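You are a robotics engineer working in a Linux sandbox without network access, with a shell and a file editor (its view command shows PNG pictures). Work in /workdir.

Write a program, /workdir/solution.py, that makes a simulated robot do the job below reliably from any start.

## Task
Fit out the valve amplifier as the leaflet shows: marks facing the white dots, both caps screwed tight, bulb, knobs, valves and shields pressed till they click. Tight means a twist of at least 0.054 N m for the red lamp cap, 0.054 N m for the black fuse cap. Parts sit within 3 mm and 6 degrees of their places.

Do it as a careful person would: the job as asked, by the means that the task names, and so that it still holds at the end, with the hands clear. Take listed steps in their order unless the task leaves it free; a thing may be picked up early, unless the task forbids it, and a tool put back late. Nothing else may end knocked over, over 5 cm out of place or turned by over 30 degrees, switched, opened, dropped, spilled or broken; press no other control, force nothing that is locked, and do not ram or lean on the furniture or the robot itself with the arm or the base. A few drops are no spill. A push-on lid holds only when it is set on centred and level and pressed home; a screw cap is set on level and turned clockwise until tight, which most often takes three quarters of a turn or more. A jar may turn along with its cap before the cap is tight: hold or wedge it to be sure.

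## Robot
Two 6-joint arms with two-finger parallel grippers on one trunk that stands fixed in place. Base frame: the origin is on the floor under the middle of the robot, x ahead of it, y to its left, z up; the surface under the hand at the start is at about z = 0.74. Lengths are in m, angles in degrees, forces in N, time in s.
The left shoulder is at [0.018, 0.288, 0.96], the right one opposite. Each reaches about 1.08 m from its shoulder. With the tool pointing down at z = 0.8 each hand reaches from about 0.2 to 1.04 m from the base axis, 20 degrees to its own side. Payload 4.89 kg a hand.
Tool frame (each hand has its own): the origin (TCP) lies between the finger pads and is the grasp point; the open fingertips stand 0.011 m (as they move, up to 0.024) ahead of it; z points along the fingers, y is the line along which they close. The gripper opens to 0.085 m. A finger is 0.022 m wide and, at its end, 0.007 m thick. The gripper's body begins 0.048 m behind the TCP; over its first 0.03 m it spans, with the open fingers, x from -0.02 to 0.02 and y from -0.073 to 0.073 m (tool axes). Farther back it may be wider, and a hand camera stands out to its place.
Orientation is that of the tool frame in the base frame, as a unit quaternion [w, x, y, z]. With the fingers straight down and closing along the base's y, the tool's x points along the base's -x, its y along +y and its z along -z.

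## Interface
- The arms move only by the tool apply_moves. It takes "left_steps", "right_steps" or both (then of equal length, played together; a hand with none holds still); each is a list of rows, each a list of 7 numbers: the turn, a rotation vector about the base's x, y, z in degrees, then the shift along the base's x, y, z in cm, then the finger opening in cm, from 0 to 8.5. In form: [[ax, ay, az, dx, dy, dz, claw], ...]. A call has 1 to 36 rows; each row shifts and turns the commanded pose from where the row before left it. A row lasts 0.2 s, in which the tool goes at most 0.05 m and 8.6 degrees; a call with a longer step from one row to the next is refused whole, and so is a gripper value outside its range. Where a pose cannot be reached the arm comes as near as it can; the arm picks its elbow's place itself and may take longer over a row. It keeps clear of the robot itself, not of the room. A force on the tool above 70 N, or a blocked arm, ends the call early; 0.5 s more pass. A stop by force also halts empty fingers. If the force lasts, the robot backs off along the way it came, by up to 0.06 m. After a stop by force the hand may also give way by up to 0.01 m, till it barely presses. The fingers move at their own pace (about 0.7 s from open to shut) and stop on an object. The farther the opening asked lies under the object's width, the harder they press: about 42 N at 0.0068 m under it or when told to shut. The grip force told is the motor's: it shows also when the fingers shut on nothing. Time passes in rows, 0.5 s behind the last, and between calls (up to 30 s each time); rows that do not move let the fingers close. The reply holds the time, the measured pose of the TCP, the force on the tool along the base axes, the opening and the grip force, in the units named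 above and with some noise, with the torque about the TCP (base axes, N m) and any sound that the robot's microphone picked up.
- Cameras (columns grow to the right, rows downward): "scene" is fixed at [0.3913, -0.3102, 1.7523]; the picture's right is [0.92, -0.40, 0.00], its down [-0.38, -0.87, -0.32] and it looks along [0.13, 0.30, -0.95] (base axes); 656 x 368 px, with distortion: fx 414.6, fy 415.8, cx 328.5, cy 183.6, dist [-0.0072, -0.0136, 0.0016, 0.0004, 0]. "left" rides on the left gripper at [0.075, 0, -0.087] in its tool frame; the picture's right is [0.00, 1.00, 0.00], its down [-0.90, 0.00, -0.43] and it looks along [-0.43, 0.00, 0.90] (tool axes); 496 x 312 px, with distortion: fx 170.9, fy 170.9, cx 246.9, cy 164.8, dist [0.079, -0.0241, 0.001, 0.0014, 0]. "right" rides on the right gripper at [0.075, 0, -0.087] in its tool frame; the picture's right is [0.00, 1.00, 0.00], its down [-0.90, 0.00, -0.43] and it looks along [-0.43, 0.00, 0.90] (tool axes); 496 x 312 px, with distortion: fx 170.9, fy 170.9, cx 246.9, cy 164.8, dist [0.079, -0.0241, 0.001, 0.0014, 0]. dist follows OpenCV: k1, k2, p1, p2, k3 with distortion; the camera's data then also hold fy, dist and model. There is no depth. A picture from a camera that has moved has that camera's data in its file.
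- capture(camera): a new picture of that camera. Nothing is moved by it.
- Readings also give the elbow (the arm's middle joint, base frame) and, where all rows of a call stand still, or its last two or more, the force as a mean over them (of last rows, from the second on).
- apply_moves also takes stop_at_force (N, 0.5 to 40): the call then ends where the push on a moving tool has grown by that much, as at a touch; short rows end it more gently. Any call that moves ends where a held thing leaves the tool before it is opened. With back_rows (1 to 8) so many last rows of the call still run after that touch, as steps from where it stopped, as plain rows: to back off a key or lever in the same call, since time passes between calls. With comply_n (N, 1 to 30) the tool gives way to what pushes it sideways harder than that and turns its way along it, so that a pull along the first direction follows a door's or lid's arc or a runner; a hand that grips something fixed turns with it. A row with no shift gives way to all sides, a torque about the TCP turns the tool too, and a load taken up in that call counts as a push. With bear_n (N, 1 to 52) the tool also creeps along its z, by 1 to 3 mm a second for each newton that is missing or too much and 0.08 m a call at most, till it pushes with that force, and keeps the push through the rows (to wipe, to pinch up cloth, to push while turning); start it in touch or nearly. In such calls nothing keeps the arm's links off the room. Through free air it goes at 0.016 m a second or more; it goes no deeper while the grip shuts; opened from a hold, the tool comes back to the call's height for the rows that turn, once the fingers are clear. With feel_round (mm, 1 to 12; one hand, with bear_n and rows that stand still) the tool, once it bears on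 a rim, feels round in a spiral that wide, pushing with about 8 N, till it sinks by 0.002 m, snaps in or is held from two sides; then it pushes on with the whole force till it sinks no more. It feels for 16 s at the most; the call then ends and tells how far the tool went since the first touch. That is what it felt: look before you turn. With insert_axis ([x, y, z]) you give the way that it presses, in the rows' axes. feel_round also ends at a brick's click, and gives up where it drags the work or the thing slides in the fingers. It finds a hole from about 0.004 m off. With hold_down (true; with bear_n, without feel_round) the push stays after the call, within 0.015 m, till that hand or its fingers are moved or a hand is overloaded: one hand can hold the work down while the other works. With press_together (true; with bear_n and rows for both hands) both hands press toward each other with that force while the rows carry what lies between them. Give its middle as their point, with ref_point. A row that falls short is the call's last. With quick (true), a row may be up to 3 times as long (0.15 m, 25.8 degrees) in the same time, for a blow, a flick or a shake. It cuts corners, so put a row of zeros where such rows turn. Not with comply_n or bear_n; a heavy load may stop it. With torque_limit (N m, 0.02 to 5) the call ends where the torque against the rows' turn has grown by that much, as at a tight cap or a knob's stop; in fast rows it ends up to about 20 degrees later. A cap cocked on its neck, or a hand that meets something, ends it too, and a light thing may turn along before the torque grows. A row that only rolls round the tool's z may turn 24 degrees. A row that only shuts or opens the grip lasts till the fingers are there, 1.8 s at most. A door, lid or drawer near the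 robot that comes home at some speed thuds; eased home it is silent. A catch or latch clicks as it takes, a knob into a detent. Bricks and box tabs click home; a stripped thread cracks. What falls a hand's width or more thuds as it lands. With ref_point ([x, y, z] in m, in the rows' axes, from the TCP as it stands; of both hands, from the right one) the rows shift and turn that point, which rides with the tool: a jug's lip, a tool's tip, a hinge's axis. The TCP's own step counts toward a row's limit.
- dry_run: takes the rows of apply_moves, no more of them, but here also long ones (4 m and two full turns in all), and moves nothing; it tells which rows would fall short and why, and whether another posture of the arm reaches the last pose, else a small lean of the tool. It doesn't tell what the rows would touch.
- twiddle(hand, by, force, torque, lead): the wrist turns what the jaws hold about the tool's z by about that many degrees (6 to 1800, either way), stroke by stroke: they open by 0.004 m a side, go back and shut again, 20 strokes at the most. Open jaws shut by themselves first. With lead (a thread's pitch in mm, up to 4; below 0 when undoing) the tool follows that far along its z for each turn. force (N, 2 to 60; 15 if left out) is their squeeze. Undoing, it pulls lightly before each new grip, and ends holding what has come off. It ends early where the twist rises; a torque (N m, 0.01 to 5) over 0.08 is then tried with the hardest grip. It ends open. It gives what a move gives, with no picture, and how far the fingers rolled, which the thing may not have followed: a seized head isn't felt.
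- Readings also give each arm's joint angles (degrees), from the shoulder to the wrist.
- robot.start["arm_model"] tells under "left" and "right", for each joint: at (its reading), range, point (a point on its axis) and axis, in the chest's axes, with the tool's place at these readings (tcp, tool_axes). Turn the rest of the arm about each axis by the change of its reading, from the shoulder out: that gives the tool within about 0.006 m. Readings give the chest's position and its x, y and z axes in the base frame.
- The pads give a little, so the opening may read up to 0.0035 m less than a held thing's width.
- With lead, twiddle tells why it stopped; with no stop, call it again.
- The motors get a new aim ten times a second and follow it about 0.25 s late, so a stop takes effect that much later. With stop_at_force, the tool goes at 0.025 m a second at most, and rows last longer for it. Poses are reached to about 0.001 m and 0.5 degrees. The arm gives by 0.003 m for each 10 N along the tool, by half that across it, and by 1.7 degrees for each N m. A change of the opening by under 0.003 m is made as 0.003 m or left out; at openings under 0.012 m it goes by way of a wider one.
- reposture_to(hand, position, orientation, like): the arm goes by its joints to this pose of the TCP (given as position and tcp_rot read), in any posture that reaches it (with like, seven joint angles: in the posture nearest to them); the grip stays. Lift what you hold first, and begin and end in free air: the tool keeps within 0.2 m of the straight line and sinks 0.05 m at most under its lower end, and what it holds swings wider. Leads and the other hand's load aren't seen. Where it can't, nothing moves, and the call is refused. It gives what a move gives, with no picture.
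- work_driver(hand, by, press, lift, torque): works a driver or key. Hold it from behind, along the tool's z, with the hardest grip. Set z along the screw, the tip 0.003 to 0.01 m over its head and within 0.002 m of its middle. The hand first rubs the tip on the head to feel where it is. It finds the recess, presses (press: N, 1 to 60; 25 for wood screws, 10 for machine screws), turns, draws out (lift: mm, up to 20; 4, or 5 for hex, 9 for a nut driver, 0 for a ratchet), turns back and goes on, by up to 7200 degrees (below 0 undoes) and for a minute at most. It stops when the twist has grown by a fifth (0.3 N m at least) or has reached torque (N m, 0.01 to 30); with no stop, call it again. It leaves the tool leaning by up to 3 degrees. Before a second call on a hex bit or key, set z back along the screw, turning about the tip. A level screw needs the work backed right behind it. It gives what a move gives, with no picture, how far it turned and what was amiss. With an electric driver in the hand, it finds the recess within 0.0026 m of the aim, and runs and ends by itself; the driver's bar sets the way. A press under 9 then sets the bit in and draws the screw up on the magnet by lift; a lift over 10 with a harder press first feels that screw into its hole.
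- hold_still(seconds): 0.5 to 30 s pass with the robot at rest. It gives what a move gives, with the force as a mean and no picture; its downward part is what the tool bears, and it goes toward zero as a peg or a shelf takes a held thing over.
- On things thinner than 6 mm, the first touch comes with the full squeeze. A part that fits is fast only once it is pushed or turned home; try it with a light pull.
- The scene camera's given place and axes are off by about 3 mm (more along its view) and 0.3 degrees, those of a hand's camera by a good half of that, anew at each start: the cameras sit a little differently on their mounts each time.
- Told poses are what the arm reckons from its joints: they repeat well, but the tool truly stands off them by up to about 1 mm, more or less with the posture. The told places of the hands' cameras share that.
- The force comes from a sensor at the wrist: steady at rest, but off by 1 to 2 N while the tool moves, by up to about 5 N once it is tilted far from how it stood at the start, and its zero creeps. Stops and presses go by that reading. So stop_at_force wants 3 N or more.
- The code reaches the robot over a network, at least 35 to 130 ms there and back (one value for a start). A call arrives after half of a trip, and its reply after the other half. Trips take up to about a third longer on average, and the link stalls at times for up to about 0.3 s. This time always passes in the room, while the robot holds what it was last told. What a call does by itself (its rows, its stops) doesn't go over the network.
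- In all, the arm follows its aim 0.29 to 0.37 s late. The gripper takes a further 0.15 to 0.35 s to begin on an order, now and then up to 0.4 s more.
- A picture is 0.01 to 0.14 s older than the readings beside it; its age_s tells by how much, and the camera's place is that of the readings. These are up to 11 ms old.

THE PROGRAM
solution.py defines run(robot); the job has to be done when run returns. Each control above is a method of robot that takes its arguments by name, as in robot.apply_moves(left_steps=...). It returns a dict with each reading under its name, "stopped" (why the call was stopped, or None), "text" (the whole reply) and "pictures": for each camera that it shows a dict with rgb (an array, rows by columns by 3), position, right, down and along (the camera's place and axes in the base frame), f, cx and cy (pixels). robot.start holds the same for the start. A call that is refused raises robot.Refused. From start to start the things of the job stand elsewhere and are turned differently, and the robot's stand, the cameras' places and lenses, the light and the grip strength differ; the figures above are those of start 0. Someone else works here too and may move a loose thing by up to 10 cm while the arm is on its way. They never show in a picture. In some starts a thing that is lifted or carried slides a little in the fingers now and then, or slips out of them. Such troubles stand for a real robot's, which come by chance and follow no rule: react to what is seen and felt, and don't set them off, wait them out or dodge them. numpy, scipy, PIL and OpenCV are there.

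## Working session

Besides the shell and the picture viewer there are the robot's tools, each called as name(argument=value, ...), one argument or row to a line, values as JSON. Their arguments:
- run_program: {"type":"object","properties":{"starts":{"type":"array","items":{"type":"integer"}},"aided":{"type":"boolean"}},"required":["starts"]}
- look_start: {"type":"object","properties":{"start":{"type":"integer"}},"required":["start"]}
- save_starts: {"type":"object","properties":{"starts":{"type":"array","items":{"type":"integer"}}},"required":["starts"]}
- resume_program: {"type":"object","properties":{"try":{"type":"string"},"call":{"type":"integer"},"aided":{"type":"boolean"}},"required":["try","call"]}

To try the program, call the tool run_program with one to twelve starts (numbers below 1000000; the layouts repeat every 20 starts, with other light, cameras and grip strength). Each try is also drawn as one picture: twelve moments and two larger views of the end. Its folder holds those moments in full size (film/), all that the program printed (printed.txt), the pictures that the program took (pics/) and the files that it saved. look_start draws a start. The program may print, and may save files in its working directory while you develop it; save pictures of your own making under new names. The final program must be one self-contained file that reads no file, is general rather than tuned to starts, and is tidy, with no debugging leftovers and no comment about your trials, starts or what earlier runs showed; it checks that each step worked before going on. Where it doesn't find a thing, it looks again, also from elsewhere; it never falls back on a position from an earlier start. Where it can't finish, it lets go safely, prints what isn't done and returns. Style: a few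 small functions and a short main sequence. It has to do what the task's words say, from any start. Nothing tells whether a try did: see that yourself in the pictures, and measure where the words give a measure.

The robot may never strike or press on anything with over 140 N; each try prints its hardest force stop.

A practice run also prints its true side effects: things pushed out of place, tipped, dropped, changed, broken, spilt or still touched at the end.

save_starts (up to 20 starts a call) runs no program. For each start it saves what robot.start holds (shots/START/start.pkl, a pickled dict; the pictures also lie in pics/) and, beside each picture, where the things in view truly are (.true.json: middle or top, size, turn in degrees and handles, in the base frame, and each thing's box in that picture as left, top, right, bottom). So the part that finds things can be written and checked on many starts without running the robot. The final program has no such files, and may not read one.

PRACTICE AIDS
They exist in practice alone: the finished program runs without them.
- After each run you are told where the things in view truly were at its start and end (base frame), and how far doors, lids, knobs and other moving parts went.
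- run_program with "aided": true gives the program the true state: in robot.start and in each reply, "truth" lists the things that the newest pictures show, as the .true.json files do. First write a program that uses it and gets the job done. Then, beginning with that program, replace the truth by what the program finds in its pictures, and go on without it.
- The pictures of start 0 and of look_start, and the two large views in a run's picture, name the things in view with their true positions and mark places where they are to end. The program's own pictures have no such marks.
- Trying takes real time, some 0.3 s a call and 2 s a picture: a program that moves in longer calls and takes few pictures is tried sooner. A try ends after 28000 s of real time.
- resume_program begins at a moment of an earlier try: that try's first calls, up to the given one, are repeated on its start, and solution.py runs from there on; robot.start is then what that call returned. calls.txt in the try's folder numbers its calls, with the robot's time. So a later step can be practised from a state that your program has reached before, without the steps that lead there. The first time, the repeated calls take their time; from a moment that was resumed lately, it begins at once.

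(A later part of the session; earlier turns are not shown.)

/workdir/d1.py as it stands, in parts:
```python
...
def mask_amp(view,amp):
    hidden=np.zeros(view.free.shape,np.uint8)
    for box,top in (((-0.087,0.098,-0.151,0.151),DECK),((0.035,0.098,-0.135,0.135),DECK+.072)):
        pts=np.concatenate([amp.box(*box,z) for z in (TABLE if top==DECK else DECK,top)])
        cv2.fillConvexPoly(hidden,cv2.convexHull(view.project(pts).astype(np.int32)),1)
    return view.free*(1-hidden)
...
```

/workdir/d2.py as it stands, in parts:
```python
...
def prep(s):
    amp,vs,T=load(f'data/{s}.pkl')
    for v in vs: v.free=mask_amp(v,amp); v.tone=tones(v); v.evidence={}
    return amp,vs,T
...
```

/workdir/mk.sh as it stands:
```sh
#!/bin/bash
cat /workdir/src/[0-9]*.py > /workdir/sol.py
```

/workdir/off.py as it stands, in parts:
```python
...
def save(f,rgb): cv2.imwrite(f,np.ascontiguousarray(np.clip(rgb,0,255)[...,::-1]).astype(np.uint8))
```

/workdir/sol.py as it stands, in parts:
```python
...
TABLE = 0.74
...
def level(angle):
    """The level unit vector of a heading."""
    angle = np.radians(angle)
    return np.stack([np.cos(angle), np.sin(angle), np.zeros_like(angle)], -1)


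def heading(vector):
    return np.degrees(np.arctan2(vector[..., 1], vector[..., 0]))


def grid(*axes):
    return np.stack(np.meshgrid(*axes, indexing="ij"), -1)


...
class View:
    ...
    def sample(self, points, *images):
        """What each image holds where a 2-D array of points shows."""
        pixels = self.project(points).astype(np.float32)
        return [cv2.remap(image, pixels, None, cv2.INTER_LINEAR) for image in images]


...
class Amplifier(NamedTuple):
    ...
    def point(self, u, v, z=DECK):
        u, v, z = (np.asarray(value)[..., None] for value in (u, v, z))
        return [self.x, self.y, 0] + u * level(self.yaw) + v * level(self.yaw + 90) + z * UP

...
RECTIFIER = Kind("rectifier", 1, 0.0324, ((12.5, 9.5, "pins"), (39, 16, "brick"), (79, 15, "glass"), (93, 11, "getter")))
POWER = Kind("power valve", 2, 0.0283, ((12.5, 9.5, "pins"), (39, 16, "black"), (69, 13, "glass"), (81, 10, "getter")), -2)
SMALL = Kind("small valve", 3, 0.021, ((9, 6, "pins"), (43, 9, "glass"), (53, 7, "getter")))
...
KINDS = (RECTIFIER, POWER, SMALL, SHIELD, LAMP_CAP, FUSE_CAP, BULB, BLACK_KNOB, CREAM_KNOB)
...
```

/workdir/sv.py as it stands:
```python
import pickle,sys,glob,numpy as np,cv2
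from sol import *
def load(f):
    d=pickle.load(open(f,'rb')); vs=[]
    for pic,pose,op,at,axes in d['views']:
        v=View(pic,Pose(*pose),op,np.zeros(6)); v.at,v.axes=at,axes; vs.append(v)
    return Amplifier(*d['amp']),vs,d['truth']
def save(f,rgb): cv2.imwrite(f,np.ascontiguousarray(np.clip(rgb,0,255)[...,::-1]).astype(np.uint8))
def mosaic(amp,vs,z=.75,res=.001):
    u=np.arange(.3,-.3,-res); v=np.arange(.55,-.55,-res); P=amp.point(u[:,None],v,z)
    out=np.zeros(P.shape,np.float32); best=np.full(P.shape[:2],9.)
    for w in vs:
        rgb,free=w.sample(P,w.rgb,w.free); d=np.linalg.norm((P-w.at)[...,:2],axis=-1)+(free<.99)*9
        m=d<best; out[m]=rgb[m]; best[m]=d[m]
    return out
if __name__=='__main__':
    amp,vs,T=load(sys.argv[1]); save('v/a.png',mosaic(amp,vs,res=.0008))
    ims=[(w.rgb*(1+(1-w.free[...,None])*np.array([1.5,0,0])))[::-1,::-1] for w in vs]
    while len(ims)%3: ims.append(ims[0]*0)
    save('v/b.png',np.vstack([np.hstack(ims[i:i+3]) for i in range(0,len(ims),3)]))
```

View /workdir/v/a.png

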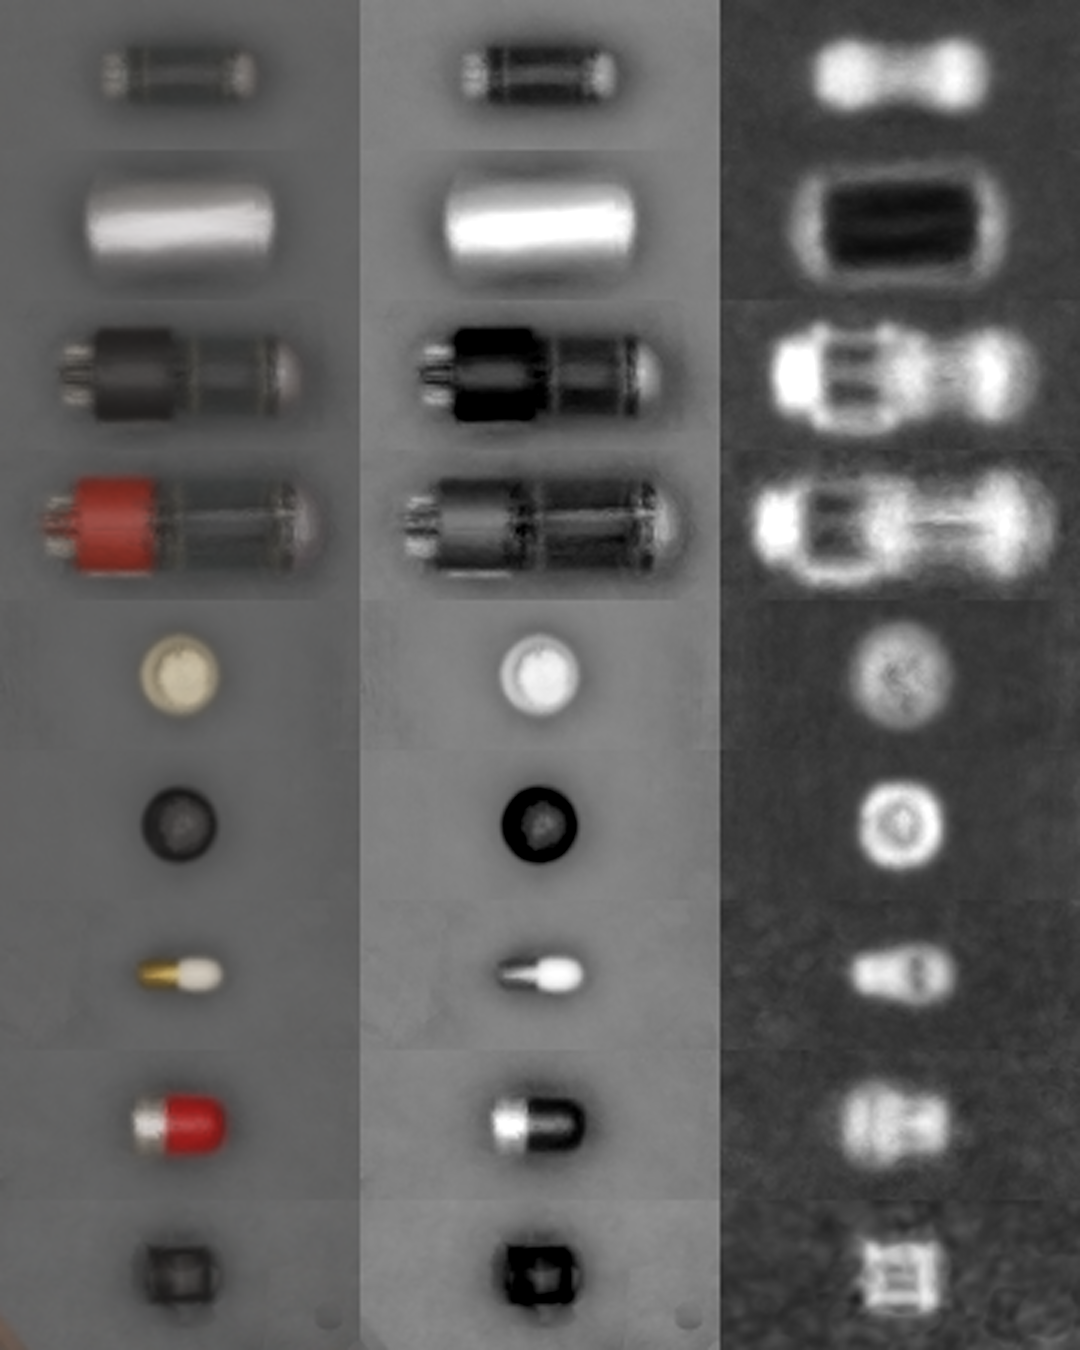

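```bash
cd /workdir && cat > d3.py <<'E'
from d2 import *
out=pickle.load(open('data/patches.pkl','rb'))
np.set_printoptions(precision=2,suppress=True,linewidth=170)
x=np.arange(120)-59.5; y=np.abs(np.arange(50)-24.5)[:,None]
def st(a): q=np.percentile(a,[16,50,84],axis=0); return q[1],(q[2]-q[0])/2
for k in KINDS:
    A=np.array([p[n] for p in out[k.name] for n in ('one','two')]); al=x+500*k.length; s0=0
    if k.pitch==90:
        r=np.hypot(x,y)
        for a,b in ((0,7),(7,12),(0,12),(14,18)): print(k.name,a,b,*st(A[:,(r>=a)&(r<b)].reshape(-1,4)))
        continue
    for e,r,m in k.bands:
        print(k.name,m,*st(A[:,(al>s0+1)&(al<e-1)&(y<r-1)].reshape(-1,4))); s0=e
    print(k.name,'halo',*st(A[:,(al>0)&(al<s0)&(y>k.radius*1000+1)&(y<k.radius*1000+5)].reshape(-1,4)))
    m=np.median(A[::2],0)
    if k in(SMALL,POWER,RECTIFIER):
        print('  along',[(int(a),int(100*v)) for a,v in zip(al[::3],m[19:31,::3,0].mean(0)) if -8<a<s0+8])
    print('  across',(100*m[::2,58:70,0].mean(1)).astype(int))
A=np.array([p['one'][[0,1,-1,-2]] for p in out['bulb']+out['black knob']]); print('mat',*st(A.reshape(-1,4)))
amp,vs,T=prep(0)
W=[]
for s in range(0,20,2):
    amp,vs,T=prep(s)
    for v in vs:
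        t=v.sample(amp.point(np.arange(-.1,.1,.002)[:,None],np.arange(.16,.3,.002),.76),v.tone,v.free); W.append(t[0][(t[1]>.99)&(t[0][...,2]<-.15)])
print('wood',*st(np.concatenate(W)))
E
python d3.py
```

```text
rectifier pins [-0.18  0.23 -0.07 -2.05] [0.35 0.31 0.05 1.01]
rectifier brick [-0.36  0.73 -0.12 -3.72] [0.27 0.19 0.05 0.83]
rectifier glass [-0.4   0.01 -0.02 -3.16] [0.25 0.03 0.03 0.83]
rectifier getter [-0.12  0.03 -0.01 -2.69] [0.39 0.02 0.04 0.8 ]
rectifier halo [-0.18  0.   -0.   -4.13] [0.18 0.04 0.01 0.6 ]
  along [(-7, -5), (-4, -7), (-1, -9), (2, -10), (5, -18), (8, -20), (11, -21), (14, -16), (17, -11), (20, -11), (23, -10), (26, -10), (29, -10), (32, -10), (35, -19), (38, -33), (41, -52), (44, -45), (47, -29), (50, -35), (53, -32), (56, -29), (59, -29), (62, -28), (65, -30), (68, -31), (71, -33), (74, -37), (77, -40), (80, -20), (83, -16), (86, 11), (89, 9), (92, -9), (95, -19), (98, -14)]
  across [ -9 -11 -14 -19 -27 -36 -40 -41 -41 -44 -34 -18 -31 -32 -37 -41 -42 -40 -43 -39 -31 -25 -22 -16 -11]
power valve pins [-0.31  0.03 -0.04 -1.76] [0.49 0.02 0.02 0.73]
power valve black [-0.69  0.03 -0.02 -3.48] [0.32 0.02 0.02 0.89]
power valve glass [-0.46  0.01 -0.02 -2.92] [0.27 0.02 0.03 0.75]
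power valve getter [-0.14  0.03 -0.02 -2.54] [0.38 0.02 0.04 0.68]
power valve halo [-0.17  0.   -0.   -4.17] [0.22 0.01 0.01 0.68]
  along [(-7, -4), (-4, -8), (-1, -12), (2, -21), (5, -23), (8, -29), (11, -38), (14, -43), (17, -41), (20, -39), (23, -38), (26, -38), (29, -38), (32, -40), (35, -47), (38, -57), (41, -59), (44, -41), (47, -37), (50, -38), (53, -36), (56, -35), (59, -35), (62, -38), (65, -42), (68, -26), (71, -27), (74, 13), (77, 7), (80, -11), (83, -24), (86, -22)]
  across [ -5  -8 -12 -15 -21 -30 -40 -49 -49 -47 -47 -40 -45 -40 -48 -53 -55 -55 -50 -42 -34 -28 -19 -13 -10]
small valve pins [-0.03  0.02 -0.03 -2.31] [0.34 0.02 0.03 0.44]
small valve glass [-0.42  0.   -0.02 -2.81] [0.28 0.02 0.02 0.69]
small valve getter [-0.05  0.03 -0.03 -2.37] [0.33 0.02 0.03 0.52]
small valve halo [-0.22 -0.   -0.   -3.97] [0.16 0.01 0.01 0.61]
  along [(-6, -6), (-3, -10), (0, -10), (3, 6), (6, 5), (9, -19), (12, -40), (15, -29), (18, -37), (21, -38), (24, -36), (27, -37), (30, -36), (33, -36), (36, -34), (39, -36), (42, -23), (45, -2), (48, 9), (51, -8), (54, -20), (57, -15), (60, -10)]
  across [  0  -1  -3  -7 -10 -15 -22 -30 -42 -47 -44 -31 -24 -27 -44 -48 -48 -40 -27 -17 -12  -8  -4  -2  -1]
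shield steel [ 0.38  0.02 -0.   -4.79] [0.35 0.01 0.02 0.53]
shield halo [-0.15  0.   -0.   -4.06] [0.2  0.01 0.01 0.54]
  across [-12 -15 -18 -20 -16  -6   6  16  24  37  58  70  73  73  68  56  35  16   1  -9 -18 -24 -24 -19 -15]
lamp cap steel [ 0.12  0.05 -0.04 -2.75] [0.47 0.21 0.03 0.52]
lamp cap red [-0.46  1.14 -0.03 -2.8 ] [0.28 0.31 0.02 0.51]
lamp cap halo [-0.16  0.01 -0.   -4.1 ] [0.13 0.04 0.01 0.45]
  across [ -2  -3  -5  -8 -12 -18 -25 -27 -47 -59 -50 -25  -5 -17 -46 -56 -54 -33 -22 -19 -14  -9  -6  -4  -2]
fuse cap black [-0.72  0.03 -0.01 -2.92] [0.28 0.02 0.01 0.64]
fuse cap halo [-0.33  0.01 -0.   -3.42] [0.31 0.02 0.01 0.84]
  across [  0  -1  -4  -5 -10 -18 -25 -30 -72 -78 -68 -55 -44 -44 -50 -61 -90 -53 -30 -24 -20 -14  -7  -5  -4]
bulb brass [-0.02  0.17 -0.51 -2.36] [0.31 0.04 0.09 0.35]
bulb white [ 0.56  0.04 -0.06 -3.11] [0.13 0.01 0.01 0.52]
bulb halo [-0.12  0.   -0.01 -3.76] [0.09 0.01 0.01 0.46]
  across [  1   1   1   0   0  -2  -5 -10 -15 -10  28  51  60  55  39   0 -14  -9  -4  -1   0   1   2   2   2]
black knob 0 7 [-0.35  0.03 -0.01 -2.9 ] [0.41 0.01 0.01 0.78]
black knob 7 12 [-0.74  0.02 -0.01 -2.59] [0.49 0.02 0.02 0.69]
black knob 0 12 [-0.55  0.02 -0.01 -2.68] [0.5  0.02 0.02 0.73]
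black knob 14 18 [-0.09  0.   -0.   -4.08] [0.12 0.01 0.01 0.65]
cream knob 0 7 [ 0.54  0.05 -0.13 -3.31] [0.2  0.02 0.03 0.81]
cream knob 7 12 [ 0.27  0.06 -0.14 -3.06] [0.3  0.02 0.04 0.68]
cream knob 0 12 [ 0.37  0.06 -0.14 -3.14] [0.29 0.02 0.03 0.73]
cream knob 14 18 [-0.05  0.01 -0.02 -3.76] [0.08 0.02 0.04 0.52]
mat [ 0.   -0.    0.   -4.48] [0.07 0.01 0.01 0.25]
wood [ 0.24  0.21 -0.32 -4.45] [0.19 0.02 0.04 0.58]
```

```bash
cd /workdir && cat > src/3_parts.py <<'E'


# ---------------------------------------------------------------- finding the parts

# A material's tone against the mat: its brightness in the middle and at the edge, its redness and blueness.
BLACK, GLASS, PINS, GETTER = (-0.42, -0.95, 0.03, 0), (-0.3, -0.5, 0, 0), (0.05, -0.15, 0.03, 0), (0.15, -0.25, 0.03, 0)
STEEL, BRICK, RED = (0.72, -0.25, 0.02, 0), (-0.15, -0.6, 0.73, -0.12), (-0.25, -0.6, 1.14, -0.03)
CREAM, WHITE, BRASS = (0.55, 0.15, 0.06, -0.14), (0.62, 0.35, 0.04, -0.06), (0.15, -0.2, 0.17, -0.5)


class Kind(NamedTuple):
    """The bands are (end, radius, material) in mm from the foot; the width is that in the fingers."""
    name: str
    count: int
    width: float
    bands: tuple
    pitch: float = 0.0

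    @property
    def length(self):
        return self.bands[-1][0] / 1000

    @property
    def radius(self):
        return max(band[1] for band in self.bands) / 1000


RECTIFIER = Kind("rectifier", 1, 0.0324, ((12.5, 9.5, PINS), (39, 16, BRICK), (82, 16, GLASS), (93, 11, GETTER)))
POWER = Kind("power valve", 2, 0.0283, ((12.5, 9.5, PINS), (40, 16, BLACK), (70, 14, GLASS), (81, 10, GETTER)), -2)
SMALL = Kind("small valve", 3, 0.021, ((8.5, 6, PINS), (43, 10, GLASS), (53, 7, GETTER)))
SHIELD = Kind("shield", 3, 0.0283, ((59, 14.3, STEEL),))
LAMP_CAP = Kind("lamp cap", 1, 0.0195, ((10, 11, STEEL), (29, 10, RED)), -4)
FUSE_CAP = Kind("fuse cap", 1, 0.0197, ((22, 9.5, BLACK),))
BULB = Kind("bulb", 1, 0.0105, ((13, 4.5, BRASS), (27, 5.5, WHITE)), 3)
BLACK_KNOB = Kind("black knob", 3, 0.0183, ((18, 12.7, BLACK),), 90)
CREAM_KNOB = Kind("cream knob", 2, 0.0183, ((18, 12.7, CREAM),), 90)
KINDS = (RECTIFIER, POWER, SMALL, SHIELD, LAMP_CAP, FUSE_CAP, BULB, BLACK_KNOB, CREAM_KNOB)


def tones(view):
    """A picture's brightness, redness and blueness against the mat's, as logarithms."""
    tone = np.log(view.rgb + 12) @ np.float32([[0.33, 1, 0], [0.34, -1, -1], [0.33, 0, 1]])
    below, free = view.sample(view.at * [1, 1, 0] + grid(*[np.arange(-0.2, 0.2, 0.005)] * 2, [TABLE])[:, :, 0],
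                              tone, view.free)
    tone, mat = tone - np.median(below[(free > 0.99) & (np.abs(below[..., 1:]).max(-1) < 0.25)], 0), 0
    for spread in (0.3, 0.2, 0.12):
        weight = view.free * np.exp(-0.5 * (((tone - mat) / np.float32([spread, 0.06, 0.06])) ** 2).sum(-1))
        sums = cv2.resize(np.dstack([tone * weight[..., None], weight]), None, fx=0.25, fy=0.25,
                          interpolation=cv2.INTER_AREA)
        sums = cv2.GaussianBlur(sums, (0, 0), 1.2 / (view.at[2] - TABLE))
        mat = cv2.resize(sums[..., :3] / (sums[..., 3:] + 0.005), tone.shape[1::-1])
    return tone - mat


@lru_cache(maxsize=None)
def pattern(kind, angle, step):
    """A part as it looks from above with its shadow, and the weight of each point."""
    size = int((np.hypot(kind.length / 2, kind.radius) + 0.006) / step)
    offsets = 1000 * step * grid(*[np.arange(-size, size + 1)] * 2)
    along, across = offsets @ level(angle)[:2] + 500 * kind.length, np.abs(offsets @ level(angle + 90)[:2])
    if kind.pitch == 90:
        along, across = 500 * kind.length, np.linalg.norm(offsets, axis=-1)
    tone, cover, gap, start = 0, 0, np.inf, 0
    for end, radius, (middle, edge, red, blue) in kind.bands:
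        inside = np.minimum(np.minimum(along - start, end - along), radius - across)
        share = (inside / (1000 * step + 1) + 0.5).clip(0, 1)
        light = middle + (edge - middle) * np.minimum(across / radius, 1) ** 2
        tone = tone + share[..., None] * np.stack(np.broadcast_arrays(light, red, blue), -1)
        cover, gap, start = cover + share, np.minimum(gap, -inside), end
    tone[..., 0] -= (1 - cover) * 0.25 * np.exp(-gap.clip(0) / 5)
    weight = ((7 - gap) / 4).clip(0, 1)
    return tone.astype(np.float32), (weight / weight.sum()).astype(np.float32)


def match(plan, kind, angles, step):
    """For each point of a plan, how well a part fits there (1 at best), and its best heading."""
    def mean(image, weight):
        return cv2.filter2D(image, -1, weight, borderType=cv2.BORDER_CONSTANT)

    scale, angles, scores = np.float32([1, 1.5, 1.5]), angles[:1] if kind.pitch == 90 else angles, []
    layers, power = cv2.split(plan * scale), ((plan * scale) ** 2).sum(-1)
    for angle in angles:
        tone, weight = pattern(kind, angle, step)
        tone = tone * scale - np.float32([0.7 * (tone[..., 0] * weight).sum(), 0, 0])
        light, own = mean(layers[0], weight), (tone[..., 0] * weight).sum()
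        shared = sum(mean(layer, weight * tone[..., i]) for i, layer in enumerate(layers)) - 0.7 * light * own
        scores.append(2 * shared / (mean(power, weight) - 0.91 * light ** 2 + (tone ** 2 * weight[..., None]).sum()))
    return np.max(scores, 0), angles[np.argmax(scores, 0)]
E
./mk.sh
cat > d4.py <<'E'
from sv import *
import sol,time
from d1 import mask_amp,show
NAMES={'rectifier valve':RECTIFIER,'power valve':POWER,'small valve':SMALL,'valve shield':SHIELD,'red lamp cap':LAMP_CAP,'black fuse cap':FUSE_CAP,'pilot bulb':BULB,'black amplifier knob':BLACK_KNOB,'cream amplifier knob':CREAM_KNOB}
def plan_of(amp,vs,step=.001):
    P=np.array([amp.x,amp.y,0])+grid(np.arange(-.3,.32,step),np.arange(-.45,.5,step),[.752])[:,:,0]
    tot=0;W=1e-4
    for v in vs:
        v.free=mask_amp(v,amp); t,f=v.sample(P,tones(v),v.free); o=P-v.at
        w=f*np.exp(-(o[...,:2]**2).sum(-1)/(.3*o[...,2])**2).astype(np.float32)
        tot=tot+t*w[...,None]; W=W+w
    return P,(tot/W[...,None]).astype(np.float32)
def get(s):
    import os
    f=f'data/plan{s}.pkl'
    if not os.path.exists(f):
        amp,vs,T=load(f'data/{s}.pkl'); P,pl=plan_of(amp,vs); pickle.dump((P.astype(np.float32),pl,T),open(f,'wb'))
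    return pickle.load(open(f,'rb'))
if __name__=='__main__':
  R={k.name:[] for k in KINDS}
  for s in range(20):
    P,pl,T=get(s)
    wood=cv2.morphologyEx(((np.abs(pl[...,1]-.21)<.1)&(np.abs(pl[...,2]+.33)<.15)).astype(np.uint8),cv2.MORPH_OPEN,np.ones((13,13)))
    pl=pl*(1-cv2.dilate(wood,np.ones((3,3))))[...,None]
    p2=cv2.resize(pl[:620,:950],None,fx=.5,fy=.5,interpolation=cv2.INTER_AREA); P2=cv2.resize(P[:620,:950],None,fx=.5,fy=.5,interpolation=cv2.INTER_AREA)
    for k in KINDS:
        sc,hd=match(p2,k,np.arange(0,360,12.),.002)
        other=np.zeros(sc.shape,bool); any_=other.copy(); tr=[]
        for t in T:
            d=np.linalg.norm(P2[...,:2]-t['centre'][:2],axis=-1)
            if NAMES.get(t['name']) is k and (t['tilt'] or k.pitch==90): tr.append(sc[d<.007].max()); other|=d<k.length/2+.008
            any_|=d<t['size'][2]/2+.005
        if len(tr)==k.count:
            f=np.where(other,0,sc); f2=np.where(any_|other,0,sc)
            at=lambda f:tuple((P2[np.unravel_index(f.argmax(),f.shape)][:2]-P[300,450,:2]).astype(float).round(2).tolist())
            R[k.name].append((s,min(tr),f.max(),at(f),f2.max(),at(f2)))
  for n,r in R.items():
    a=np.array([(x[1],x[2],x[4]) for x in r]); print(n,'true min/med',a[:,0].min().round(2),np.median(a[:,0]).round(2),'false med/max',np.median(a[:,1]).round(2),a[:,1].max().round(2))
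    for x in sorted(r,key=lambda x:x[1]-x[2])[:4]: print('    ',x[0],'%.2f %.2f'%x[1:3],x[3],'%.2f'%x[4],x[5])
E
time python d4.py
```

```text
Traceback (most recent call last):
  File "/workdir/d4.py", line 32, in <module>
    any_|=d<t['size'][2]/2+.005
            ~^^^^^^^^
KeyError: 'size'

real	1m15.308s
user	1m14.680s
sys	0m1.129s
```

```bash
cd /workdir && sed -i "s/any_|=d<t\['size'\]\[2\]\/2+.005/any_|=d<(t['size'][2]\/2+.005 if t['name'] in NAMES else 0)/" d4.py && time python d4.py
```

```text
rectifier true min/med 0.81 0.87 false med/max 0.67 0.72
     3 0.81 0.68 (0.1, -0.24) 0.68 (0.07, -0.25)
     10 0.86 0.72 (-0.13, -0.2) 0.72 (-0.13, -0.2)
     13 0.86 0.71 (-0.17, -0.2) 0.71 (-0.17, -0.2)
     4 0.82 0.66 (0.13, -0.07) 0.66 (0.13, -0.07)
power valve true min/med 0.44 0.6 false med/max 0.63 0.68
     17 0.44 0.63 (0.04, -0.16) 0.63 (0.04, -0.16)
     5 0.49 0.65 (0.04, 0.29) 0.62 (0.15, -0.2)
     9 0.50 0.61 (-0.14, 0.34) 0.61 (-0.16, -0.17)
     19 0.54 0.64 (-0.2, -0.01) 0.63 (-0.11, -0.0)
small valve true min/med 0.44 0.54 false med/max 0.64 0.7
     2 0.44 0.66 (0.05, 0.21) 0.66 (0.05, 0.21)
     10 0.48 0.63 (0.14, 0.21) 0.63 (0.05, -0.17)
     15 0.47 0.61 (0.11, 0.19) 0.61 (0.26, -0.18)
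     19 0.52 0.66 (0.04, -0.17) 0.66 (0.04, -0.17)
shield true min/med 0.8 0.88 false med/max 0.74 0.76
     18 0.80 0.76 (0.2, 0.05) 0.76 (0.2, 0.05)
     2 0.81 0.76 (0.22, -0.15) 0.76 (0.22, -0.15)
     14 0.81 0.73 (0.21, 0.18) 0.73 (0.21, 0.18)
     0 0.82 0.74 (0.21, 0.04) 0.74 (0.21, 0.04)
lamp cap true min/med 0.93 0.94 false med/max 0.76 0.78
     17 0.93 0.78 (-0.14, 0.23) 0.52 (0.21, -0.2)
     15 0.93 0.78 (0.13, 0.22) 0.54 (0.21, -0.17)
     7 0.94 0.78 (-0.2, 0.23) 0.55 (0.21, -0.17)
     18 0.94 0.78 (0.05, 0.34) 0.53 (0.2, -0.15)
fuse cap true min/med 0.74 0.77 false med/max 0.71 0.74
     12 0.76 0.73 (0.25, -0.07) 0.73 (0.25, -0.07)
     0 0.78 0.74 (0.26, -0.1) 0.74 (0.26, -0.1)
     8 0.74 0.69 (0.25, -0.12) 0.69 (0.25, -0.12)
     13 0.80 0.66 (-0.14, -0.11) 0.65 (0.26, -0.07)
bulb true min/med 0.85 0.91 false med/max 0.6 0.7
     18 0.93 0.70 (0.0, 0.31) 0.54 (-0.11, 0.42)
     3 0.91 0.66 (0.06, 0.25) 0.48 (0.21, 0.49)
     6 0.93 0.67 (-0.09, -0.22) 0.67 (-0.09, -0.22)
     12 0.85 0.58 (-0.07, 0.34) 0.53 (-0.02, -0.25)
black knob true min/med 0.44 0.63 false med/max 0.75 0.8
     10 0.44 0.73 (0.16, -0.16) 0.73 (0.16, -0.16)
     6 0.50 0.77 (-0.13, -0.3) 0.77 (-0.13, -0.3)
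     5 0.55 0.77 (0.14, -0.2) 0.77 (0.14, -0.2)
     19 0.56 0.74 (-0.2, -0.16) 0.74 (-0.2, -0.16)
cream knob true min/med 0.77 0.83 false med/max 0.62 0.65
     7 0.77 0.62 (0.21, -0.2) 0.62 (0.21, -0.2)
     4 0.82 0.64 (0.2, -0.2) 0.64 (0.2, -0.2)
     9 0.80 0.62 (0.21, -0.2) 0.62 (0.21, -0.2)
     13 0.80 0.62 (0.22, -0.31) 0.57 (0.31, 0.29)
real	3m9.646s
user	3m1.378s
sys	0m2.280s
```

```bash
cd /workdir && cat > d5.py <<'E'
from d4 import *
out=pickle.load(open('data/patches.pkl','rb'))
def feats(pl,n=5):
    wood=cv2.morphologyEx(((np.abs(pl[...,1]-.21)<.1)&(np.abs(pl[...,2]+.33)<.15)).astype(np.uint8),cv2.MORPH_OPEN,np.ones((13,13)))
    pl=pl*(1-cv2.dilate(wood,np.ones((3,3))))[...,None]
    L=pl[...,0].copy(); o=cv2.morphologyEx(L,cv2.MORPH_OPEN,cv2.getStructuringElement(cv2.MORPH_ELLIPSE,(n,n)))
    return np.dstack([o,pl[...,1:],cv2.GaussianBlur(np.minimum(L-o,.3),(0,0),1.5)]).astype(np.float32)
if __name__=='__main__':
    A={k.name:[] for k in KINDS}
    for s in range(20):
        P,pl,T=get(s); F=feats(pl,7)
        for k in KINDS:
            for p in out[k.name]:
                if p['s']!=s: continue
                Q=p['c']+.001*((np.arange(50)-24.5)[:,None,None]*level(p['h']+90)+(np.arange(120)-59.5)[None,:,None]*level(p['h']))
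                ij=((Q-P[0,0])[...,1::-1]*1000).astype(np.float32)
                A[k.name].append(cv2.remap(F,ij,None,cv2.INTER_LINEAR))
    g=lambda a:np.repeat(a[...,None],3,-1)
    rows=[]
    for n,a in A.items():
        m=np.median(a,0); sd=np.std(a,0)
        rows.append(np.hstack([g(128+m[...,0]*130),g(sd[...,0]*700),g(m[...,3]*1000),g(sd[...,3]*1400)]))
    save('v/a.png',cv2.resize(np.vstack(rows),None,fx=2,fy=2,interpolation=cv2.INTER_CUBIC))
    x=np.arange(120)-59.5; y=np.abs(np.arange(50)-24.5)[:,None]
    for k in KINDS:
        m=np.mean(A[k.name],0); al=x+500*k.length+0*y; s0=0; ac=y+0*x
        if k.pitch==90: al=al*0+9; ac=np.hypot(x,y)
        for e,r,_ in k.bands:
            M=(al>s0+1)&(al<e-1)&(ac<r-1); c=np.polyfit((ac[M]/r)**2,m[M][:,0],1); s0=e
            print(k.name,e,np.round([c[1],c[1]+c[0],*m[M][:,1:].mean(0)],2))
E
python d5.py
```

```text
rectifier 12.5 [-0.55  0.07  0.22 -0.06  0.15]
rectifier 39 [-0.24 -0.62  0.69 -0.12  0.04]
rectifier 82 [-0.44 -0.46  0.02 -0.02  0.07]
rectifier 93 [-0.06 -0.25  0.03 -0.    0.06]
power valve 12.5 [-0.67  0.06  0.03 -0.04  0.15]
power valve 40 [-0.51 -0.94  0.03 -0.02  0.04]
power valve 70 [-0.49 -0.53  0.   -0.02  0.08]
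power valve 81 [-0.11 -0.33  0.04 -0.02  0.09]
small valve 8.5 [-0.18 -0.22  0.02 -0.03  0.16]
small valve 43 [-0.44 -0.52 -0.   -0.02  0.09]
small valve 53 [-0.1  -0.28  0.03 -0.02  0.14]
shield 59 [ 0.61 -0.25  0.01 -0.    0.01]
lamp cap 10 [ 0.46 -0.4   0.07 -0.04  0.06]
lamp cap 29 [-0.4  -0.6   1.1  -0.03  0.05]
fuse cap 22 [-0.63 -1.01  0.03 -0.01  0.06]
bulb 13 [-0.2  -0.32  0.15 -0.46  0.13]
bulb 27 [ 0.53  0.2   0.03 -0.06  0.06]
black knob 18 [-0.33 -1.07  0.03 -0.01  0.05]
cream knob 18 [ 0.54  0.02  0.06 -0.14  0.05]
```

View /workdir/v/a.png

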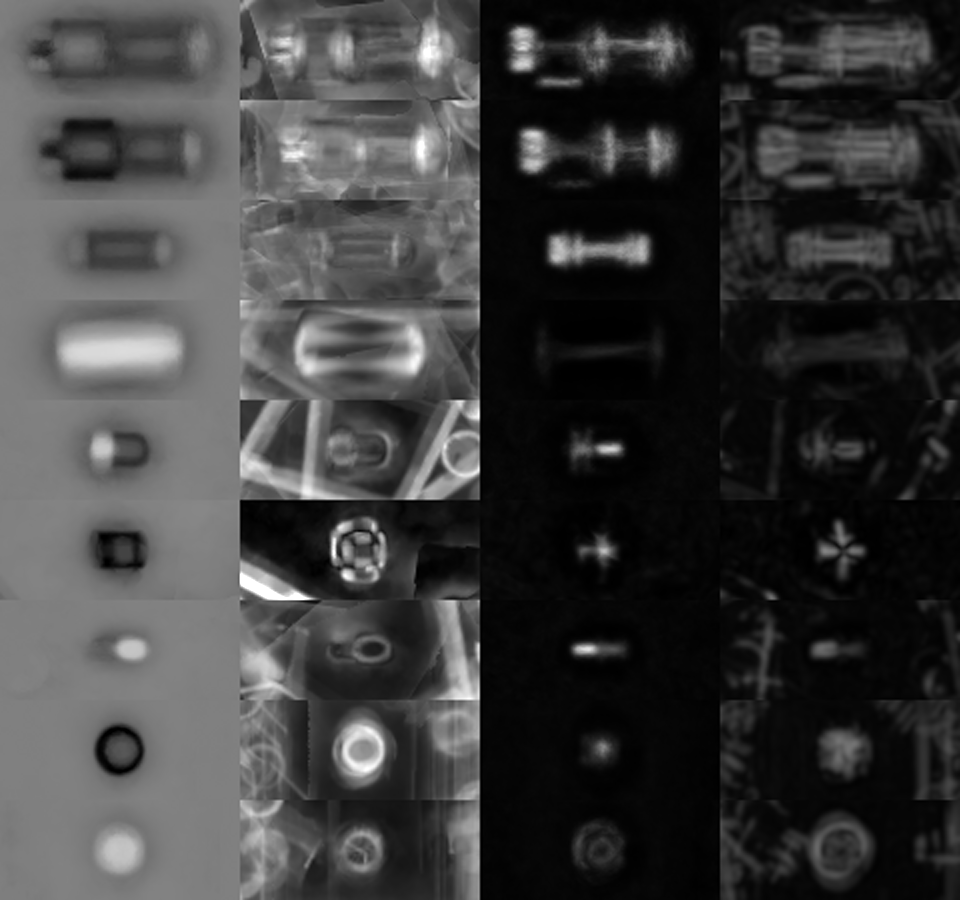

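```bash
cd /workdir && python - <<'E'
s=open('src/3_parts.py').read()
a=s.index('# A material'); b=s.index('class Kind')
s=s[:a]+'''# Tones against the mat: brightness in the middle and at the edge, redness, blueness, and glints.
BLACK = (-0.55, -1.0, 0.03, 0, 0.05)
GLASS = (-0.46, -0.52, 0, -0.02, 0.09)
PINS = (-0.25, -0.15, 0.03, -0.03, 0.17)
GETTER = (-0.05, -0.25, 0.03, -0.02, 0.11)
STEEL = (0.62, -0.25, 0.02, 0, 0.02)
BRICK = (-0.24, -0.62, 0.7, -0.12, 0.04)
RED = (-0.4, -0.6, 1.1, -0.03, 0.05)
CREAM = (0.54, 0.1, 0.06, -0.14, 0.05)
WHITE = (0.55, 0.25, 0.03, -0.06, 0.06)
BRASS = (-0.2, -0.3, 0.15, -0.46, 0.13)
TONE_WEIGHTS = np.float32([1, 1.5, 1.5, 2.5])


'''+s[b:]
a=s.index('@lru_cache')
s=s[:a]+'''@lru_cache(maxsize=None)
def pattern(kind, angle, step):
    """A part as it looks from above with its shadow, and the weight of each point."""
    size = int((np.hypot(kind.length / 2, kind.radius) + 0.006) / step)
    offsets = 1000 * step * grid(*[np.arange(-size, size + 1)] * 2)
    along, across = offsets @ level(angle)[:2] + 500 * kind.length, np.abs(offsets @ level(angle + 90)[:2])
    if kind.pitch == 90:
        along, across = 500 * kind.length, np.linalg.norm(offsets, axis=-1)
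    tone, cover, gloss, gap, start = 0, 0, 0, np.inf, 0
    for end, radius, (middle, edge, *colour) in kind.bands:
        inside = np.minimum(np.minimum(along - start, end - along), radius - across)
        share, outward = (inside / (1000 * step + 1) + 0.5).clip(0, 1), np.minimum(across / radius, 1) ** 2
        tone = tone + share[..., None] * np.stack(np.broadcast_arrays(middle + (edge - middle) * outward, *colour), -1)
        cover, gloss, gap, start = cover + share, gloss + share * (1 - outward), np.minimum(gap, -inside), end
    tone[..., 0] -= (1 - cover) * (0.12 if kind.pitch == 90 else 0.3) * np.exp(-gap.clip(0) / 5)
    weight = ((7 - gap) / 4).clip(0, 1) * ((1 - 1.5 * gloss).clip(0.05) if kind is BLACK_KNOB else 1)
    return (tone * TONE_WEIGHTS).astype(np.float32), (weight / weight.sum()).astype(np.float32)


def match(plan, kind, angles, step):
    """For each point of a plan, how well a part fits there (1 at best), and its best heading."""
    def mean(image, weight):
        return cv2.filter2D(image, -1, weight, borderType=cv2.BORDER_CONSTANT)

    plan, angles, scores = plan * TONE_WEIGHTS, angles[:1] if kind.pitch == 90 else angles, []
    layers, power = cv2.split(plan), (plan ** 2).sum(-1)
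    for angle in angles:
        tone, weight = pattern(kind, angle, step)
        light, own = mean(layers[0], weight), (tone[..., 0] * weight).sum()
        shared = sum(mean(layer, weight * tone[..., i]) for i, layer in enumerate(layers)) - 0.8 * light * own
        total = mean(power, weight) + (tone ** 2 * weight[..., None]).sum() - 0.8 * (light ** 2 + own ** 2)
        scores.append(2 * shared / total)
    return np.max(scores, 0), angles[np.argmax(scores, 0)]
'''
open('src/3_parts.py','w').write(s)
E
./mk.sh
cat > d6.py <<'E'
from d5 import *
from multiprocessing import Pool
cv2.setNumThreads(1)
KS=[POWER,SMALL,FUSE_CAP,BLACK_KNOB]
def one(s):
    R={}
    P,pl,T=get(s); F=feats(pl,7)[40:600,70:870]; P=P[40:600,70:870]
    p2=cv2.resize(F,None,fx=.5,fy=.5,interpolation=cv2.INTER_AREA); P2=cv2.resize(P,None,fx=.5,fy=.5,interpolation=cv2.INTER_AREA)
    for k in KS:
        sc,hd=match(p2,k,np.arange(0,360 if len(k.bands)>1 else 180,12.),.002)
        rel=P2[...,:2]-P[260,380,:2]; sc[(rel[...,0]>.2)&(np.abs(rel[...,1])<.24)]=0
        other=np.zeros(sc.shape,bool); any_=other.copy(); tr=[]
        for t in T:
            d=np.linalg.norm(P2[...,:2]-t['centre'][:2],axis=-1)
            if NAMES.get(t['name']) is k and (t['tilt'] or k.pitch==90): tr.append(sc[d<.007].max()); other|=d<k.length/2+.008
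            any_|=d<(t['size'][2]/2+.005 if t['name'] in NAMES else 0)
        if len(tr)==k.count:
            f=np.where(other,0,sc); f2=np.where(any_|other,0,sc)
            at=lambda f:tuple((rel[np.unravel_index(f.argmax(),f.shape)]).astype(float).round(2).tolist())
            R[k.name]=(s,min(tr),f.max(),at(f),f2.max(),at(f2))
    return R
if __name__=='__main__':
  Rs=Pool(2).map(one,range(20))
  for k in KS:
    n=k.name; r=[R[n] for R in Rs if n in R]
    a=np.array([(x[1],x[2],x[4]) for x in r]); print(n,'true min/med',a[:,0].min().round(2),np.median(a[:,0]).round(2),'false med/max',np.median(a[:,1]).round(2),a[:,1].max().round(2))
    for x in sorted(r,key=lambda x:x[1]-x[2])[:4]: print('    ',x[0],'%.2f %.2f'%x[1:3],x[3],'%.2f'%x[4],x[5])
E
time python d6.py
```

```text
power valve true min/med 0.61 0.74 false med/max 0.64 0.68
     17 0.61 0.66 (-0.03, 0.3) 0.57 (0.05, -0.17)
     5 0.61 0.65 (0.04, 0.29) 0.56 (0.15, -0.2)
     12 0.63 0.67 (0.08, 0.36) 0.58 (0.06, -0.26)
     6 0.63 0.59 (-0.19, -0.04) 0.54 (0.12, 0.02)
small valve true min/med 0.65 0.79 false med/max 0.68 0.7
     2 0.65 0.68 (-0.19, 0.12) 0.62 (-0.18, -0.22)
     14 0.65 0.68 (0.15, 0.16) 0.60 (0.2, -0.26)
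     5 0.72 0.69 (-0.21, 0.06) 0.64 (0.14, -0.2)
     7 0.75 0.69 (0.12, 0.29) 0.64 (0.08, -0.2)
fuse cap true min/med 0.82 0.83 false med/max 0.76 0.81
     13 0.84 0.81 (-0.14, -0.11) 0.64 (0.05, 0.26)
     8 0.82 0.77 (-0.14, 0.05) 0.56 (0.04, 0.17)
     0 0.85 0.75 (-0.19, 0.01) 0.69 (0.02, -0.17)
     12 0.82 0.72 (-0.15, 0.03) 0.60 (0.04, -0.17)
black knob true min/med 0.63 0.77 false med/max 0.77 0.81
     19 0.63 0.75 (-0.2, -0.16) 0.75 (-0.2, -0.16)
     6 0.70 0.78 (-0.13, -0.3) 0.78 (-0.13, -0.3)
     17 0.71 0.78 (-0.13, 0.11) 0.78 (-0.13, 0.11)
     18 0.76 0.81 (-0.11, -0.31) 0.81 (-0.11, -0.31)
real	0m28.702s
user	0m50.601s
sys	0m0.483s
```

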